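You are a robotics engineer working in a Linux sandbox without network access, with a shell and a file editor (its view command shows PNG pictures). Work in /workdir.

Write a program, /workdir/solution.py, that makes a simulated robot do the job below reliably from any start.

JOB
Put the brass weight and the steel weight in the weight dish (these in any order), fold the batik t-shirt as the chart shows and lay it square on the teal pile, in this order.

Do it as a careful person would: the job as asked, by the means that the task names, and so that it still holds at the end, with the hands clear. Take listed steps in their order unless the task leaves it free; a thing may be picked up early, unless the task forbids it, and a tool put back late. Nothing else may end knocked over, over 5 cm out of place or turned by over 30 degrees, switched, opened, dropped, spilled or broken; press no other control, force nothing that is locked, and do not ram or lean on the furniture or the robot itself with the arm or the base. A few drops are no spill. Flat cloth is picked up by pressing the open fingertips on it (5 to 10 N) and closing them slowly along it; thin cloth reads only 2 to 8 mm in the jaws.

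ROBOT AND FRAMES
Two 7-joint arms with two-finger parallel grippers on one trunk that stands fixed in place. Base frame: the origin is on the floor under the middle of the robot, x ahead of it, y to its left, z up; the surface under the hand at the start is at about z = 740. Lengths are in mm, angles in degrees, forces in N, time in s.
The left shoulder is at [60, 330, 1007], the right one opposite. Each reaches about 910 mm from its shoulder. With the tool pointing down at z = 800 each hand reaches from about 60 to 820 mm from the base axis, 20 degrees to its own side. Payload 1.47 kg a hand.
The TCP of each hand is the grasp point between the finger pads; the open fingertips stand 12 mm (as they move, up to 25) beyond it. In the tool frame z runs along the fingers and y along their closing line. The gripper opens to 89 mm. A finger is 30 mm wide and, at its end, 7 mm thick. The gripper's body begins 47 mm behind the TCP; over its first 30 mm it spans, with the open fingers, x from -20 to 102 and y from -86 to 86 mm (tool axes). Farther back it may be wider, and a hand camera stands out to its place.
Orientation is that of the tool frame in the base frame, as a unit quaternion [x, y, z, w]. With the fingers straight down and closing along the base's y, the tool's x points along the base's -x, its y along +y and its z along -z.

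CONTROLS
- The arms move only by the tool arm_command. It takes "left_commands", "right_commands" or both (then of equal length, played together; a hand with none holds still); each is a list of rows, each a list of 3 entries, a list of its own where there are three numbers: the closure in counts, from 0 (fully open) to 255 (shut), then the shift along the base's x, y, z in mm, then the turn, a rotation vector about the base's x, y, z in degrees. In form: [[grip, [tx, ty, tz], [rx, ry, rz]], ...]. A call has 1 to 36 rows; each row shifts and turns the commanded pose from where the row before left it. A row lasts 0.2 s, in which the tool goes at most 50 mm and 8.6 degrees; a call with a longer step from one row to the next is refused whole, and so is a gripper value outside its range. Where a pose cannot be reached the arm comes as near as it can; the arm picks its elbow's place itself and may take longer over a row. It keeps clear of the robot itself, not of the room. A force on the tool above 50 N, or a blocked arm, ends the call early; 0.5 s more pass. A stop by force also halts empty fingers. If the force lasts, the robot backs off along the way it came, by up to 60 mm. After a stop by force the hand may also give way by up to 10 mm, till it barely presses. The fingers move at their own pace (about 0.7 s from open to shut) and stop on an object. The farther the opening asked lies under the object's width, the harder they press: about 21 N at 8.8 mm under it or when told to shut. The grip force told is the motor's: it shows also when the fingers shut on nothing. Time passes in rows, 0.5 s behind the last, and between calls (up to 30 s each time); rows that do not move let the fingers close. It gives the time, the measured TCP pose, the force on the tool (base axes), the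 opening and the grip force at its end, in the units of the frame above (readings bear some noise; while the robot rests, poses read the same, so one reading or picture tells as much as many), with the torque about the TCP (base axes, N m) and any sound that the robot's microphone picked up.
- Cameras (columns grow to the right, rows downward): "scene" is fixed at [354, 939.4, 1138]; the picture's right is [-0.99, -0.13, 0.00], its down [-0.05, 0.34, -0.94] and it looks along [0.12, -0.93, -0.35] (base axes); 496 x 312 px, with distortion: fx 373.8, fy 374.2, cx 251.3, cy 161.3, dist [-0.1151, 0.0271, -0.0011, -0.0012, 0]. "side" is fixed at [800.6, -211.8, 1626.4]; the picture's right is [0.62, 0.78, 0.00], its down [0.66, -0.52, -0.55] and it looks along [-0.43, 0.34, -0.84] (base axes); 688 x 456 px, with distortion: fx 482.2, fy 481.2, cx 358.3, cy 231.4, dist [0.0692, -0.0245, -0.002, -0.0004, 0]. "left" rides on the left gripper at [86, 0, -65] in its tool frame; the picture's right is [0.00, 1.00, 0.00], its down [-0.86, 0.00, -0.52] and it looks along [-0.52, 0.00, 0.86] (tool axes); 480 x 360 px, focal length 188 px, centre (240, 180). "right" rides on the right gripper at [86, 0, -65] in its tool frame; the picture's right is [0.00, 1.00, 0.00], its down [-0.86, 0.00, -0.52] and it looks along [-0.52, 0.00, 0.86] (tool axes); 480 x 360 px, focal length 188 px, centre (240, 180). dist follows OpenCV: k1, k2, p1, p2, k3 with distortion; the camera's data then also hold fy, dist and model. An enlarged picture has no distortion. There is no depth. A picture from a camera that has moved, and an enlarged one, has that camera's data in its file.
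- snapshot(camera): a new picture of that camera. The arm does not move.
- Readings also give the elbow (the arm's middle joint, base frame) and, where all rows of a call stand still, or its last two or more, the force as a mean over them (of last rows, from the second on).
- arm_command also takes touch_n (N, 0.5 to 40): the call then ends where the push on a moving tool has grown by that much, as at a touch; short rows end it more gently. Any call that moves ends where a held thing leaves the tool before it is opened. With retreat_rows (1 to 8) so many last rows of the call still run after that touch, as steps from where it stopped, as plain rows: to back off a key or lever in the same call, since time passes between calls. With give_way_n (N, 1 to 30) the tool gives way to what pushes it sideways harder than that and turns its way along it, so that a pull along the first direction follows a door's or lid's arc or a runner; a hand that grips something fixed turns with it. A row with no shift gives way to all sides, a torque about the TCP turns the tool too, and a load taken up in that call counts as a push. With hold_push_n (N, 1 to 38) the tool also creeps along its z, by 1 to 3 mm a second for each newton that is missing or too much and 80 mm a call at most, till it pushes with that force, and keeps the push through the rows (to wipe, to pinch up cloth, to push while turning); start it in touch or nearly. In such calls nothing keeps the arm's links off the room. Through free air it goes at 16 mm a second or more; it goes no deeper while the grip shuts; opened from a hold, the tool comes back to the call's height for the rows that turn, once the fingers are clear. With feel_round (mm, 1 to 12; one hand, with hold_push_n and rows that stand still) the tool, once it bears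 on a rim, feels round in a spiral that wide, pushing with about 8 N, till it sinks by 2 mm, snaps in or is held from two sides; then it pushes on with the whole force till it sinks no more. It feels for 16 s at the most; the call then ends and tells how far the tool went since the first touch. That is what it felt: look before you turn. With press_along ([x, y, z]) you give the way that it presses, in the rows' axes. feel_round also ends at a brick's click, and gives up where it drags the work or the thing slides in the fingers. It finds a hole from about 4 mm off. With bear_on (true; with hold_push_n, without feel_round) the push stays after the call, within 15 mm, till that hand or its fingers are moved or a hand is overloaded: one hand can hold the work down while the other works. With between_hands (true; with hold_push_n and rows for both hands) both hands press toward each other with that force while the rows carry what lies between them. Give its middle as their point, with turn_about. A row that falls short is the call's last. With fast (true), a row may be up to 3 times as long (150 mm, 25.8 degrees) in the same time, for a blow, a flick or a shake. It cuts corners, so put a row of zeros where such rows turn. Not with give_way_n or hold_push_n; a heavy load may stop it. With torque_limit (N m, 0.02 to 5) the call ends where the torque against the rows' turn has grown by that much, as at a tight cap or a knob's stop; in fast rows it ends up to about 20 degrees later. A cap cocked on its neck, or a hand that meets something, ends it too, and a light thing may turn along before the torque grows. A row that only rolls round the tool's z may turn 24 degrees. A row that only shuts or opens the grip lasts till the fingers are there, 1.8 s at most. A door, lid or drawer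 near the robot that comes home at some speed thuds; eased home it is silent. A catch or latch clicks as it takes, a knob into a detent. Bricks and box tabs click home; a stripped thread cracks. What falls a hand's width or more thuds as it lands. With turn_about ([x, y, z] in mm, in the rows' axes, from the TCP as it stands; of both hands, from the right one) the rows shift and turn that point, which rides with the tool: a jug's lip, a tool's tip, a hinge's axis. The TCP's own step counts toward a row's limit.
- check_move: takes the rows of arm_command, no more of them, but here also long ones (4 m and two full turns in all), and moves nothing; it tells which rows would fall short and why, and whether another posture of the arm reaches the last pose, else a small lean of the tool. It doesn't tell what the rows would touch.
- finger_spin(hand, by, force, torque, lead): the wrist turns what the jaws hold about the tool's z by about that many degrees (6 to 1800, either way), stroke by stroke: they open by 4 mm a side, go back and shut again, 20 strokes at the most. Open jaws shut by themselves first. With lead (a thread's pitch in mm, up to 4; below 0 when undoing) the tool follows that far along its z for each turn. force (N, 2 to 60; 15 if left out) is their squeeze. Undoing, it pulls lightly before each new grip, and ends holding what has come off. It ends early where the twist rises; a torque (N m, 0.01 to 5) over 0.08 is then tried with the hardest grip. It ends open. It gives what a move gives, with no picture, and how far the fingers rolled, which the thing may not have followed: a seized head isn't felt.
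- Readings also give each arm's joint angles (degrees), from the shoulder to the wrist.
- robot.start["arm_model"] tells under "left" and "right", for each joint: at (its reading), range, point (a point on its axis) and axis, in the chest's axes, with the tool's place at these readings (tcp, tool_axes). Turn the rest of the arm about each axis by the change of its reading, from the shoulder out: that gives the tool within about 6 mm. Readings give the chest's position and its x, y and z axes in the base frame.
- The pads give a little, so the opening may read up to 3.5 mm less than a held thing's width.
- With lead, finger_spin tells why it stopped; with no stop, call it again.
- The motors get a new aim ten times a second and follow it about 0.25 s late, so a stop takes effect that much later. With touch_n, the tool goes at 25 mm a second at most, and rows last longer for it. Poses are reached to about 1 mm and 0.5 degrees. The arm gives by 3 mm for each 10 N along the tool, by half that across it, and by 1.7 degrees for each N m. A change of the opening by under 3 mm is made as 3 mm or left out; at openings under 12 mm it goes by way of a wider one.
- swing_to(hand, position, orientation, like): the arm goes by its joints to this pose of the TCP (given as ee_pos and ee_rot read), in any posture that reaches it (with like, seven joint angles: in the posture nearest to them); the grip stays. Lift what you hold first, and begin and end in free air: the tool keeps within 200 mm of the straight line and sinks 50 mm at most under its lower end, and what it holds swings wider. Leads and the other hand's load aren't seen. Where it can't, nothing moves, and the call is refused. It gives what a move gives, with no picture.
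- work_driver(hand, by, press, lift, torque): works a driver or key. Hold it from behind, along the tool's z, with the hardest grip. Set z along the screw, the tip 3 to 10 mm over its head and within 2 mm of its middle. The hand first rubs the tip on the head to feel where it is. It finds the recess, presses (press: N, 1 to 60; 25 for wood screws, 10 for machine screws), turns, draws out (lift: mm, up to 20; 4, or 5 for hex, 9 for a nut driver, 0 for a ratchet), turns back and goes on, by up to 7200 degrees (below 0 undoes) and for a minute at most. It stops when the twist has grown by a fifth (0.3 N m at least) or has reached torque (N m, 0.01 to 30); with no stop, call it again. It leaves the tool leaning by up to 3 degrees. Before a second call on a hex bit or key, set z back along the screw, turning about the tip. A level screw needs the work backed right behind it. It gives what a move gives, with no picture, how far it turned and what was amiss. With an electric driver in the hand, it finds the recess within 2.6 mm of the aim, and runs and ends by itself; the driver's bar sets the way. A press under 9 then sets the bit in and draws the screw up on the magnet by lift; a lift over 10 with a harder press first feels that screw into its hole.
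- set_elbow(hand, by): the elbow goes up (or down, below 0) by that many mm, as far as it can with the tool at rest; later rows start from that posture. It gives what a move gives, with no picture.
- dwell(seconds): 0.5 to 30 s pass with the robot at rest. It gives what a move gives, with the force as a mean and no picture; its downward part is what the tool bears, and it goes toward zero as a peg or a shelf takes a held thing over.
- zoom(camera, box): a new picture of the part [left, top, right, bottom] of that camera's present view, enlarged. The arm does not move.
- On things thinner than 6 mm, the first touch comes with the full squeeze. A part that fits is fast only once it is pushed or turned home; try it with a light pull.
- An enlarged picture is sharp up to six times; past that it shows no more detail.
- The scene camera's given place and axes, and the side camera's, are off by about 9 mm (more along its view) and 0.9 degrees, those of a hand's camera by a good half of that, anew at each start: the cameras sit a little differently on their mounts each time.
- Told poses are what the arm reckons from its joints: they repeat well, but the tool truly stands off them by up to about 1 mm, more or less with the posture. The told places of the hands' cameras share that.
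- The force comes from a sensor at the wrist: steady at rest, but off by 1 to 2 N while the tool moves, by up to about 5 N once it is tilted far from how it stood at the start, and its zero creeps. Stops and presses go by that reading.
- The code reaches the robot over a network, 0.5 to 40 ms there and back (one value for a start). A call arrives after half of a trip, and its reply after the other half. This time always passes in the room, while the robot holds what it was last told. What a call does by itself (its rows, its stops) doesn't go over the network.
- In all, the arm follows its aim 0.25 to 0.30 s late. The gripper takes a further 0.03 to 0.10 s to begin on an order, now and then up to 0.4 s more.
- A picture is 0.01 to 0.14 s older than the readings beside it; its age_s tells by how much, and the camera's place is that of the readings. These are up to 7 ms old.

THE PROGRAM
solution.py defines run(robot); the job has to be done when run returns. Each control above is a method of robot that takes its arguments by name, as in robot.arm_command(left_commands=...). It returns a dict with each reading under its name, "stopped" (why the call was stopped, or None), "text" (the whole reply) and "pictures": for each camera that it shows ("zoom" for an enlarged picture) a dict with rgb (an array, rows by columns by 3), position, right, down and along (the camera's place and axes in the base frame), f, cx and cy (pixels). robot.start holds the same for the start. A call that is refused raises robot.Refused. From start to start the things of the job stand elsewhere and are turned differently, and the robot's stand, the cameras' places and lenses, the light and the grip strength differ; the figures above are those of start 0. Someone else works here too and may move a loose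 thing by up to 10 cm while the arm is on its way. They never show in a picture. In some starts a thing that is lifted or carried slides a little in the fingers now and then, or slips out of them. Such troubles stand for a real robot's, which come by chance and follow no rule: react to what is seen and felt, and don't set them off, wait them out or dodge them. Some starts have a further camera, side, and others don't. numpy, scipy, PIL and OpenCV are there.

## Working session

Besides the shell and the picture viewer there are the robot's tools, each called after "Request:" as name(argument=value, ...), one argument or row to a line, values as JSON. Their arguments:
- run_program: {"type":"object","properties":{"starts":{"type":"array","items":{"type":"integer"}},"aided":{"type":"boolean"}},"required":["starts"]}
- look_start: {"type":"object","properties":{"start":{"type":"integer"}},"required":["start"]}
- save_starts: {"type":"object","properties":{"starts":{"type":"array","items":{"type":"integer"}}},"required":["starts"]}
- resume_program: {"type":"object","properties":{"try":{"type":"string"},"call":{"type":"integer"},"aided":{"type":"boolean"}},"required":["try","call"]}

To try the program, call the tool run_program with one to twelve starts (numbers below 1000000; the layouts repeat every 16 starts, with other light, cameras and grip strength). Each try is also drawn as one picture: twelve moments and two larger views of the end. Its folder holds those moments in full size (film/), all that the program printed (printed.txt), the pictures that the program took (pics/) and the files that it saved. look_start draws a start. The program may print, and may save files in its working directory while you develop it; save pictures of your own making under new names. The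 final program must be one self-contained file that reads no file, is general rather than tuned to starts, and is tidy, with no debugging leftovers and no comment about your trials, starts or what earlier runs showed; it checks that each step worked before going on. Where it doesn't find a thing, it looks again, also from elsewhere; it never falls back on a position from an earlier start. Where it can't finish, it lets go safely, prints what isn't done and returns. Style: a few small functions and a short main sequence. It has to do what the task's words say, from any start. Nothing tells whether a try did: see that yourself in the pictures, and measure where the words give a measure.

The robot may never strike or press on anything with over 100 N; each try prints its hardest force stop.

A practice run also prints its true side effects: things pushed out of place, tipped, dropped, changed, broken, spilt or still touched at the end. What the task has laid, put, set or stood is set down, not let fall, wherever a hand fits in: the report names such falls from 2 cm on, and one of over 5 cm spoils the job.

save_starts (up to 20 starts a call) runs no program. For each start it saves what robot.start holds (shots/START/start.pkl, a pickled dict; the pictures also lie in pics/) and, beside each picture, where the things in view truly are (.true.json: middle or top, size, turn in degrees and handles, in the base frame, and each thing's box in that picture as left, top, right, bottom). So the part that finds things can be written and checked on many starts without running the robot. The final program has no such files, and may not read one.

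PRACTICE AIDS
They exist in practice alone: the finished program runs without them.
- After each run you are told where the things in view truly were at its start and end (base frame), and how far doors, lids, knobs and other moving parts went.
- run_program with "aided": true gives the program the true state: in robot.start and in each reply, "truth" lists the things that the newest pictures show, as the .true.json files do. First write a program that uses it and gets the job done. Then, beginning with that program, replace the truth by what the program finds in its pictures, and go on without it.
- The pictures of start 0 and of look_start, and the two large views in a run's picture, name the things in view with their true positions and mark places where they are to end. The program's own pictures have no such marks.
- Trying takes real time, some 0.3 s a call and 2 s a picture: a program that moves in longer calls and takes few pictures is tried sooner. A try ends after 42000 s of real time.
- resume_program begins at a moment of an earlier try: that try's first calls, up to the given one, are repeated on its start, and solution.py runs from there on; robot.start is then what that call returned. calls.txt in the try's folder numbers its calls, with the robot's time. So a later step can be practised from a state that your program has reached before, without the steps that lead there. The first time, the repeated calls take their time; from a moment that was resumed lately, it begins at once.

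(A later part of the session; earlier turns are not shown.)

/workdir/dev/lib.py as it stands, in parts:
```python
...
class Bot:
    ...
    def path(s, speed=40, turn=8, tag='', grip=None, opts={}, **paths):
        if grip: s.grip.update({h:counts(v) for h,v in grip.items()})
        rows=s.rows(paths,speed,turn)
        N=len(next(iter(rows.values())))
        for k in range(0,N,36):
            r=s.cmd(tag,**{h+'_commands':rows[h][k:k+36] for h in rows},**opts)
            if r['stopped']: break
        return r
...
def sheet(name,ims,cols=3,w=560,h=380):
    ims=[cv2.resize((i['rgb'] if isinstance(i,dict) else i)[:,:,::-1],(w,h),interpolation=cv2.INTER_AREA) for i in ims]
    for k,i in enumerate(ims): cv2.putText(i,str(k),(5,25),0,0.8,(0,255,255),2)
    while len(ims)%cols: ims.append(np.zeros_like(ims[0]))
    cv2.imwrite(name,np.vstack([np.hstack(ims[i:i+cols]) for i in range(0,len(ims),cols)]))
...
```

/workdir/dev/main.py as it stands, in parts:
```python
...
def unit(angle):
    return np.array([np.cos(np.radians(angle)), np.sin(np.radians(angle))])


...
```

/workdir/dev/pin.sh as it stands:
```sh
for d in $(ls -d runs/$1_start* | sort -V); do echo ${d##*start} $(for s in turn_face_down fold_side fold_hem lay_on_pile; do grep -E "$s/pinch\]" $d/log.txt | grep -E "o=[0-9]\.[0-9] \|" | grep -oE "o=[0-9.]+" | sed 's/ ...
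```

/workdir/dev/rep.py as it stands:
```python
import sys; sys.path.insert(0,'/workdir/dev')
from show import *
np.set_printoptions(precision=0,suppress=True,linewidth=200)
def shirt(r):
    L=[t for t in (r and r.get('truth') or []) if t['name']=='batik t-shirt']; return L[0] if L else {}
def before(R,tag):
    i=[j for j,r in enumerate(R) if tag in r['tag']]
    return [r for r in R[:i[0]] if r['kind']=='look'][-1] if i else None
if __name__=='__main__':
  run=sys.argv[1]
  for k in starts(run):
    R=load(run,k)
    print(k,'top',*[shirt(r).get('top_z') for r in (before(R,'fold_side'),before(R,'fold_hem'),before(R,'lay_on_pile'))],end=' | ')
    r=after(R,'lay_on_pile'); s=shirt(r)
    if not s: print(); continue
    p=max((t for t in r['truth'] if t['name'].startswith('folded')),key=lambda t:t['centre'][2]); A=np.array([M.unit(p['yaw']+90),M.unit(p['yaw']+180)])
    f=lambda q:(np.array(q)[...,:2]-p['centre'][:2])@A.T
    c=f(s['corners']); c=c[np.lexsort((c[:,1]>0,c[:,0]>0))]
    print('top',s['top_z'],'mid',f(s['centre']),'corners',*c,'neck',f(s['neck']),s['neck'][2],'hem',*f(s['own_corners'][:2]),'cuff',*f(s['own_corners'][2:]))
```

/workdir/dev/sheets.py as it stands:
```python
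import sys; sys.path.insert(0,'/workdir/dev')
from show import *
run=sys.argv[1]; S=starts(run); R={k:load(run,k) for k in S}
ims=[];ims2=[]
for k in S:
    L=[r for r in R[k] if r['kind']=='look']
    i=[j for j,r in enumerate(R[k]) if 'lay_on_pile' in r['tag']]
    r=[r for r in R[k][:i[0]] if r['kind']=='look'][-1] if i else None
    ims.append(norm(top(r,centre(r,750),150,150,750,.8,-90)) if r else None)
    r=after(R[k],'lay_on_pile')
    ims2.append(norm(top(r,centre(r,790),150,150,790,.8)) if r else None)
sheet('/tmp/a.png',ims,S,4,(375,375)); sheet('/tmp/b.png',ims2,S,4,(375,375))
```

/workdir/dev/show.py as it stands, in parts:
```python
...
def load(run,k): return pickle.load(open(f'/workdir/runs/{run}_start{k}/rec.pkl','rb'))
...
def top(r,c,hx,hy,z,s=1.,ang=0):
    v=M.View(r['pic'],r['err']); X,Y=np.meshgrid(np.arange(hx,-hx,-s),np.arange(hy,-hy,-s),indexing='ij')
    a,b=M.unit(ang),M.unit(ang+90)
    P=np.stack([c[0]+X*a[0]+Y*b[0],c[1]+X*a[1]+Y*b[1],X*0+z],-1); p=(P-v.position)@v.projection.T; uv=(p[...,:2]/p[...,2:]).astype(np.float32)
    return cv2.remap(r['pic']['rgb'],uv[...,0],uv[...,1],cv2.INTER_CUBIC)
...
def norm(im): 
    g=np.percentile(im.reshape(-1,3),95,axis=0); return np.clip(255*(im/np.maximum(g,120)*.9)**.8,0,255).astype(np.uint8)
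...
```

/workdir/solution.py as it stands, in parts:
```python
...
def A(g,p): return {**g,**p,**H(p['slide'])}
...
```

Request:
run_program(
  starts=[74,75,78,85,88,95,102,89,97,91,99,87],
  aided=true,
)

```text
start 74: the program ran to its end; ended at 313 s after 185 calls; force stops 0; side effects: tee pile was pushed out of place; picture: runs/020_start74/film.png
truly, at the start (base frame, mm): brass weight middle [488.0, 170.0, 758.0], turned -114.0 degrees; weight dish top [390.0, 300.0, 745.0], turned -90.0 degrees; steel weight middle [380.0, -150.0, 760.0], turned -90.0 degrees; batik t-shirt middle [556.0, -30.0, 742.0], its own corners (two of the hem, then the upper outer ends) [[325.0, 137.0, 742.0], [325.0, -196.0, 743.0], [671.0, -282.0, 743.0], [671.0, 223.0, 743.0]], the middle of its top edge [759.0, -30.0, 742.0], 100% lying open; weight dish middle [390.0, 300.0, 751.0], turned -90.0 degrees; folded batik t-shirt middle [473.0, -402.0, 771.0], turned -78.0 degrees; folded batik t-shirt middle [483.0, -389.0, 750.0], turned -80.0 degrees
truly, at the end (base frame, mm): brass weight middle [391.0, 327.0, 763.0], turned -114.0 degrees; weight dish top [390.0, 300.0, 745.0], turned -90.0 degrees; steel weight middle [390.0, 274.0, 763.0], turned -96.0 degrees; batik t-shirt middle [455.0, -274.0, 792.0], its own corners (two of the hem, then the upper outer ends) [[544.0, -181.0, 783.0], [546.0, -330.0, 787.0], [488.0, -225.0, 787.0], [510.0, -320.0, 795.0]], the middle of its top edge [578.0, -277.0, 774.0], 30% lying open; folded batik t-shirt middle [455.0, -277.0, 771.0], turned -88.0 degrees; weight dish middle [390.0, 300.0, 751.0], turned -90.0 degrees; folded batik t-shirt middle [467.0, -275.0, 750.0], turned -89.0 degrees

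start 75: the program ran to its end; ended at 279 s after 167 calls; force stops 0; side effects: tee pile was pushed out of place; picture: runs/020_start75/film.png
truly, at the start (base frame, mm): brass weight middle [330.0, 40.0, 760.0], turned -90.0 degrees; weight dish top [340.0, 250.0, 745.0], turned -90.0 degrees; steel weight middle [405.0, -305.0, 758.0], turned -93.0 degrees; batik t-shirt middle [506.0, -80.0, 742.0], its own corners (two of the hem, then the upper outer ends) [[274.0, 87.0, 742.0], [275.0, -246.0, 742.0], [621.0, -332.0, 743.0], [621.0, 173.0, 743.0]], the middle of its top edge [709.0, -80.0, 742.0], 100% lying open; weight dish middle [340.0, 250.0, 751.0], turned -90.0 degrees; folded batik t-shirt middle [487.0, -479.0, 771.0], turned -103.0 degrees; folded batik t-shirt middle [496.0, -480.0, 750.0], turned -106.0 degrees
truly, at the end (base frame, mm): brass weight middle [342.0, 279.0, 763.0], turned -90.0 degrees; weight dish top [340.0, 250.0, 745.0], turned -90.0 degrees; steel weight middle [341.0, 222.0, 763.0], turned -94.0 degrees; batik t-shirt middle [474.0, -276.0, 793.0], its own corners (two of the hem, then the upper outer ends) [[566.0, -225.0, 791.0], [568.0, -332.0, 786.0], [518.0, -220.0, 798.0], [512.0, -323.0, 797.0]], the middle of its top edge [596.0, -256.0, 776.0], 30% lying open; folded batik t-shirt middle [477.0, -277.0, 771.0], turned -87.0 degrees; folded batik t-shirt middle [489.0, -276.0, 750.0], turned -88.0 degrees; weight dish middle [340.0, 250.0, 751.0], turned -90.0 degrees

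start 78: the program ran to its end; ended at 289 s after 177 calls; force stops 0; side effects: tee pile was pushed out of place; picture: runs/020_start78/film.png
truly, at the start (base frame, mm): brass weight middle [381.0, 196.0, 758.0], turned -73.0 degrees; weight dish top [290.0, 300.0, 745.0], turned -90.0 degrees; steel weight middle [280.0, -150.0, 760.0], turned -90.0 degrees; batik t-shirt middle [456.0, -30.0, 742.0], its own corners (two of the hem, then the upper outer ends) [[225.0, 137.0, 742.0], [225.0, -196.0, 743.0], [571.0, -282.0, 743.0], [571.0, 223.0, 743.0]], the middle of its top edge [659.0, -30.0, 742.0], 100% lying open; weight dish middle [290.0, 300.0, 751.0], turned -90.0 degrees; folded batik t-shirt middle [441.0, -425.0, 771.0], turned -109.0 degrees; folded batik t-shirt middle [451.0, -423.0, 750.0], turned -112.0 degrees
truly, at the end (base frame, mm): brass weight middle [291.0, 329.0, 763.0], turned -74.0 degrees; weight dish top [290.0, 300.0, 745.0], turned -90.0 degrees; steel weight middle [290.0, 272.0, 763.0], turned -90.0 degrees; batik t-shirt middle [449.0, -276.0, 793.0], its own corners (two of the hem, then the upper outer ends) [[564.0, -200.0, 795.0], [556.0, -327.0, 789.0], [475.0, -224.0, 796.0], [473.0, -325.0, 795.0]], the middle of its top edge [561.0, -268.0, 786.0], 29% lying open; folded batik t-shirt middle [461.0, -279.0, 771.0], turned -88.0 degrees; weight dish middle [290.0, 300.0, 751.0], turned -90.0 degrees; folded batik t-shirt middle [473.0, -277.0, 750.0], turned -88.0 degrees

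start 85: the program ran to its end; ended at 300 s after 185 calls; force stops 0; side effects: tee pile was pushed out of place; picture: runs/020_start85/film.png
truly, at the start (base frame, mm): brass weight middle [399.0, 202.0, 758.0], turned -124.0 degrees; weight dish top [290.0, 300.0, 745.0], turned -90.0 degrees; steel weight middle [333.0, -250.0, 758.0], turned -97.0 degrees; batik t-shirt middle [456.0, -30.0, 742.0], its own corners (two of the hem, then the upper outer ends) [[225.0, 137.0, 742.0], [225.0, -196.0, 742.0], [571.0, -282.0, 743.0], [571.0, 223.0, 743.0]], the middle of its top edge [659.0, -30.0, 742.0], 100% lying open; weight dish middle [290.0, 300.0, 751.0], turned -90.0 degrees; folded batik t-shirt middle [414.0, -432.0, 771.0], turned -68.0 degrees; folded batik t-shirt middle [422.0, -424.0, 750.0], turned -70.0 degrees; folding chart middle [825.0, -131.0, 873.0], turned -102.0 degrees
truly, at the end (base frame, mm): brass weight middle [292.0, 327.0, 763.0], turned -121.0 degrees; weight dish top [290.0, 300.0, 745.0], turned -90.0 degrees; steel weight middle [291.0, 273.0, 763.0], turned -97.0 degrees; batik t-shirt middle [381.0, -278.0, 792.0], its own corners (two of the hem, then the upper outer ends) [[510.0, -211.0, 797.0], [513.0, -340.0, 793.0], [383.0, -226.0, 791.0], [409.0, -334.0, 796.0]], the middle of its top edge [478.0, -281.0, 788.0], 31% lying open; folded batik t-shirt middle [404.0, -277.0, 771.0], turned -89.0 degrees; folded batik t-shirt middle [415.0, -276.0, 750.0], turned -89.0 degrees; weight dish middle [290.0, 300.0, 751.0], turned -90.0 degrees

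start 88: the program ran to its end; ended at 278 s after 167 calls; force stops 0; side effects: tee pile was pushed out of place; picture: runs/020_start88/film.png
truly, at the start (base frame, mm): brass weight middle [391.0, 174.0, 758.0], turned -78.0 degrees; weight dish top [340.0, 300.0, 745.0], turned -90.0 degrees; steel weight middle [328.0, -143.0, 760.0], turned -83.0 degrees; batik t-shirt middle [506.0, -30.0, 742.0], its own corners (two of the hem, then the upper outer ends) [[275.0, 136.0, 742.0], [275.0, -196.0, 743.0], [621.0, -282.0, 743.0], [621.0, 222.0, 743.0]], the middle of its top edge [709.0, -30.0, 742.0], 100% lying open; weight dish middle [340.0, 300.0, 751.0], turned -90.0 degrees; folded batik t-shirt middle [432.0, -450.0, 771.0], turned -80.0 degrees; folded batik t-shirt middle [443.0, -438.0, 750.0], turned -83.0 degrees
truly, at the end (base frame, mm): brass weight middle [340.0, 328.0, 763.0], turned -79.0 degrees; weight dish top [340.0, 300.0, 745.0], turned -90.0 degrees; steel weight middle [341.0, 272.0, 763.0], turned -82.0 degrees; batik t-shirt middle [404.0, -277.0, 792.0], its own corners (two of the hem, then the upper outer ends) [[521.0, -212.0, 797.0], [529.0, -332.0, 793.0], [427.0, -218.0, 791.0], [430.0, -322.0, 795.0]], the middle of its top edge [509.0, -267.0, 789.0], 28% lying open; folded batik t-shirt middle [419.0, -278.0, 771.0], turned -88.0 degrees; weight dish middle [340.0, 300.0, 751.0], turned -90.0 degrees; folded batik t-shirt middle [431.0, -276.0, 750.0], turned -89.0 degrees

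start 95: the program ran to its end; ended at 277 s after 167 calls; force stops 0; side effects: tee pile was pushed out of place; picture: runs/020_start95/film.png
truly, at the start (base frame, mm): brass weight middle [483.0, 265.0, 758.0], turned -111.0 degrees; weight dish top [390.0, 350.0, 745.0], turned -90.0 degrees; steel weight middle [428.0, -196.0, 758.0], turned -64.0 degrees; batik t-shirt middle [556.0, 20.0, 742.0], its own corners (two of the hem, then the upper outer ends) [[325.0, 186.0, 742.0], [325.0, -146.0, 742.0], [671.0, -232.0, 743.0], [671.0, 272.0, 743.0]], the middle of its top edge [759.0, 20.0, 742.0], 100% lying open; weight dish middle [390.0, 350.0, 751.0], turned -90.0 degrees; folded batik t-shirt middle [550.0, -401.0, 771.0], turned -68.0 degrees; folded batik t-shirt middle [558.0, -394.0, 750.0], turned -70.0 degrees
truly, at the end (base frame, mm): brass weight middle [390.0, 378.0, 763.0], turned -111.0 degrees; weight dish top [390.0, 350.0, 745.0], turned -90.0 degrees; steel weight middle [390.0, 323.0, 763.0], turned -65.0 degrees; batik t-shirt middle [487.0, -275.0, 793.0], its own corners (two of the hem, then the upper outer ends) [[607.0, -225.0, 795.0], [597.0, -307.0, 789.0], [504.0, -220.0, 790.0], [509.0, -326.0, 802.0]], the middle of its top edge [595.0, -259.0, 792.0], 27% lying open; weight dish middle [390.0, 350.0, 751.0], turned -90.0 degrees; folded batik t-shirt middle [505.0, -276.0, 771.0], turned -87.0 degrees; folded batik t-shirt middle [516.0, -274.0, 750.0], turned -88.0 degrees

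start 102: the program ran to its end; ended at 278 s after 167 calls; force stops 0; side effects: tee pile was pushed out of place; picture: runs/020_start102/film.png
truly, at the start (base frame, mm): brass weight middle [469.0, 188.0, 758.0], turned -91.0 degrees; weight dish top [440.0, 300.0, 745.0], turned -90.0 degrees; steel weight middle [449.0, -236.0, 758.0], turned -62.0 degrees; batik t-shirt middle [606.0, -30.0, 742.0], its own corners (two of the hem, then the upper outer ends) [[375.0, 136.0, 742.0], [375.0, -196.0, 742.0], [721.0, -282.0, 743.0], [721.0, 222.0, 743.0]], the middle of its top edge [809.0, -30.0, 742.0], 100% lying open; weight dish middle [440.0, 300.0, 751.0], turned -90.0 degrees; folded batik t-shirt middle [537.0, -445.0, 771.0], turned -73.0 degrees; folded batik t-shirt middle [546.0, -434.0, 750.0], turned -75.0 degrees
truly, at the end (base frame, mm): brass weight middle [440.0, 328.0, 763.0], turned -91.0 degrees; weight dish top [440.0, 300.0, 745.0], turned -90.0 degrees; steel weight middle [440.0, 272.0, 763.0], turned -63.0 degrees; batik t-shirt middle [477.0, -278.0, 793.0], its own corners (two of the hem, then the upper outer ends) [[574.0, -198.0, 792.0], [577.0, -330.0, 792.0], [518.0, -229.0, 788.0], [531.0, -325.0, 795.0]], the middle of its top edge [591.0, -273.0, 783.0], 30% lying open; folded batik t-shirt middle [482.0, -278.0, 771.0], turned -88.0 degrees; folded batik t-shirt middle [494.0, -275.0, 750.0], turned -89.0 degrees; weight dish middle [440.0, 300.0, 751.0], turned -90.0 degrees

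start 89: the program ran to its end; ended at 238 s after 144 calls; force stops 0; side effects: none; picture: runs/020_start89/film.png
truly, at the start (base frame, mm): brass weight middle [441.0, 124.0, 758.0], turned -69.0 degrees; weight dish top [340.0, 250.0, 745.0], turned -90.0 degrees; steel weight middle [372.0, -291.0, 758.0], turned -81.0 degrees; batik t-shirt middle [506.0, -80.0, 742.0], its own corners (two of the hem, then the upper outer ends) [[275.0, 87.0, 742.0], [275.0, -246.0, 742.0], [621.0, -332.0, 743.0], [621.0, 173.0, 743.0]], the middle of its top edge [709.0, -80.0, 742.0], 100% lying open; weight dish middle [340.0, 250.0, 751.0], turned -90.0 degrees
truly, at the end (base frame, mm): brass weight middle [342.0, 278.0, 763.0], turned -69.0 degrees; weight dish top [340.0, 250.0, 745.0], turned -90.0 degrees; steel weight middle [341.0, 224.0, 763.0], turned -81.0 degrees; batik t-shirt middle [531.0, -25.0, 765.0], its own corners (two of the hem, then the upper outer ends) [[540.0, 24.0, 742.0], [568.0, -20.0, 741.0], [485.0, 10.0, 749.0], [573.0, -66.0, 755.0]], the middle of its top edge [586.0, 28.0, 742.0], 16% lying open; weight dish middle [340.0, 250.0, 751.0], turned -90.0 degrees; folded batik t-shirt middle [479.0, -557.0, 771.0], turned -82.0 degrees; folded batik t-shirt middle [491.0, -547.0, 750.0], turned -85.0 degrees

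start 97: the program ran to its end; ended at 241 s after 144 calls; force stops 0; side effects: none; picture: runs/020_start97/film.png
truly, at the start (base frame, mm): brass weight middle [386.0, -13.0, 760.0], turned -96.0 degrees; weight dish top [390.0, 200.0, 745.0], turned -90.0 degrees; steel weight middle [491.0, -357.0, 758.0], turned -71.0 degrees; batik t-shirt middle [556.0, -130.0, 742.0], its own corners (two of the hem, then the upper outer ends) [[324.0, 37.0, 742.0], [325.0, -296.0, 742.0], [671.0, -382.0, 743.0], [671.0, 123.0, 743.0]], the middle of its top edge [759.0, -130.0, 742.0], 100% lying open; weight dish middle [390.0, 200.0, 751.0], turned -90.0 degrees; folded batik t-shirt middle [514.0, -592.0, 771.0], turned -76.0 degrees; folded batik t-shirt middle [524.0, -579.0, 750.0], turned -79.0 degrees
truly, at the end (base frame, mm): brass weight middle [391.0, 228.0, 763.0], turned -96.0 degrees; weight dish top [390.0, 200.0, 745.0], turned -90.0 degrees; steel weight middle [390.0, 173.0, 763.0], turned -71.0 degrees; batik t-shirt middle [390.0, -304.0, 754.0], its own corners (two of the hem, then the upper outer ends) [[372.0, -217.0, 749.0], [440.0, -236.0, 749.0], [333.0, -269.0, 749.0], [446.0, -265.0, 759.0]], the middle of its top edge [394.0, -192.0, 746.0], 26% lying open; weight dish middle [390.0, 200.0, 751.0], turned -90.0 degrees; folded batik t-shirt middle [514.0, -592.0, 771.0], turned -76.0 degrees; folded batik t-shirt middle [524.0, -579.0, 750.0], turned -79.0 degrees

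start 91: the program ran to its end; ended at 298 s after 183 calls; force stops 0; side effects: none; picture: runs/020_start91/film.png
truly, at the start (base frame, mm): brass weight middle [330.0, 40.0, 760.0], turned -90.0 degrees; weight dish top [340.0, 250.0, 745.0], turned -90.0 degrees; steel weight middle [405.0, -305.0, 758.0], turned -93.0 degrees; batik t-shirt middle [506.0, -80.0, 742.0], its own corners (two of the hem, then the upper outer ends) [[274.0, 87.0, 742.0], [275.0, -246.0, 742.0], [621.0, -332.0, 743.0], [621.0, 173.0, 743.0]], the middle of its top edge [709.0, -80.0, 742.0], 100% lying open; weight dish middle [340.0, 250.0, 751.0], turned -90.0 degrees; folded batik t-shirt middle [487.0, -479.0, 771.0], turned -103.0 degrees; folded batik t-shirt middle [496.0, -480.0, 750.0], turned -106.0 degrees
truly, at the end (base frame, mm): brass weight middle [340.0, 278.0, 763.0], turned -90.0 degrees; weight dish top [340.0, 250.0, 745.0], turned -90.0 degrees; steel weight middle [339.0, 223.0, 763.0], turned -94.0 degrees; batik t-shirt middle [494.0, -475.0, 793.0], its own corners (two of the hem, then the upper outer ends) [[598.0, -449.0, 815.0], [564.0, -527.0, 804.0], [517.0, -424.0, 791.0], [493.0, -534.0, 797.0]], the middle of its top edge [579.0, -491.0, 802.0], 28% lying open; folded batik t-shirt middle [490.0, -479.0, 771.0], turned -99.0 degrees; folded batik t-shirt middle [501.0, -476.0, 750.0], turned -96.0 degrees; weight dish middle [340.0, 250.0, 751.0], turned -90.0 degrees

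start 99: the program ran to its end; ended at 259 s after 166 calls; force stops 0; side effects: none; picture: runs/020_start99/film.png
truly, at the start (base frame, mm): brass weight middle [279.0, 132.0, 760.0], turned -89.0 degrees; weight dish top [290.0, 350.0, 745.0], turned -90.0 degrees; steel weight middle [313.0, -195.0, 758.0], turned -89.0 degrees; batik t-shirt middle [456.0, 20.0, 742.0], its own corners (two of the hem, then the upper outer ends) [[224.0, 187.0, 742.0], [225.0, -146.0, 742.0], [571.0, -232.0, 743.0], [571.0, 273.0, 743.0]], the middle of its top edge [659.0, 20.0, 742.0], 100% lying open; weight dish middle [290.0, 350.0, 751.0], turned -90.0 degrees; folded batik t-shirt middle [471.0, -434.0, 771.0], turned -115.0 degrees; folded batik t-shirt middle [480.0, -429.0, 750.0], turned -118.0 degrees; folding chart middle [784.0, 94.0, 873.0], turned -92.0 degrees
truly, at the end (base frame, mm): brass weight middle [290.0, 378.0, 763.0], turned -90.0 degrees; weight dish top [290.0, 350.0, 745.0], turned -90.0 degrees; steel weight middle [290.0, 324.0, 763.0], turned -89.0 degrees; batik t-shirt middle [452.0, -440.0, 796.0], its own corners (two of the hem, then the upper outer ends) [[596.0, -450.0, 797.0], [566.0, -527.0, 787.0], [476.0, -390.0, 795.0], [465.0, -482.0, 795.0]], the middle of its top edge [428.0, -516.0, 808.0], 29% lying open; weight dish middle [290.0, 350.0, 751.0], turned -90.0 degrees; folded batik t-shirt middle [468.0, -431.0, 771.0], turned -116.0 degrees; folded batik t-shirt middle [475.0, -429.0, 750.0], turned -116.0 degrees

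start 87: the program ran to its end; ended at 276 s after 166 calls; force stops 0; side effects: none; picture: runs/020_start87/film.png
truly, at the start (base frame, mm): brass weight middle [331.0, 90.0, 760.0], turned -105.0 degrees; weight dish top [340.0, 300.0, 745.0], turned -90.0 degrees; steel weight middle [354.0, -227.0, 758.0], turned -81.0 degrees; batik t-shirt middle [506.0, -30.0, 742.0], its own corners (two of the hem, then the upper outer ends) [[274.0, 137.0, 742.0], [275.0, -196.0, 742.0], [621.0, -282.0, 743.0], [621.0, 223.0, 743.0]], the middle of its top edge [709.0, -30.0, 742.0], 100% lying open; weight dish middle [340.0, 300.0, 751.0], turned -90.0 degrees; folded batik t-shirt middle [468.0, -449.0, 771.0], turned -65.0 degrees; folded batik t-shirt middle [475.0, -444.0, 750.0], turned -67.0 degrees
truly, at the end (base frame, mm): brass weight middle [338.0, 328.0, 763.0], turned -105.0 degrees; weight dish top [340.0, 300.0, 745.0], turned -90.0 degrees; steel weight middle [338.0, 272.0, 763.0], turned -82.0 degrees; batik t-shirt middle [466.0, -446.0, 792.0], its own corners (two of the hem, then the upper outer ends) [[558.0, -367.0, 800.0], [586.0, -439.0, 796.0], [457.0, -394.0, 791.0], [499.0, -492.0, 798.0]], the middle of its top edge [544.0, -407.0, 790.0], 29% lying open; folded batik t-shirt middle [467.0, -447.0, 771.0], turned -66.0 degrees; weight dish middle [340.0, 300.0, 751.0], turned -90.0 degrees; folded batik t-shirt middle [475.0, -445.0, 750.0], turned -66.0 degrees
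```

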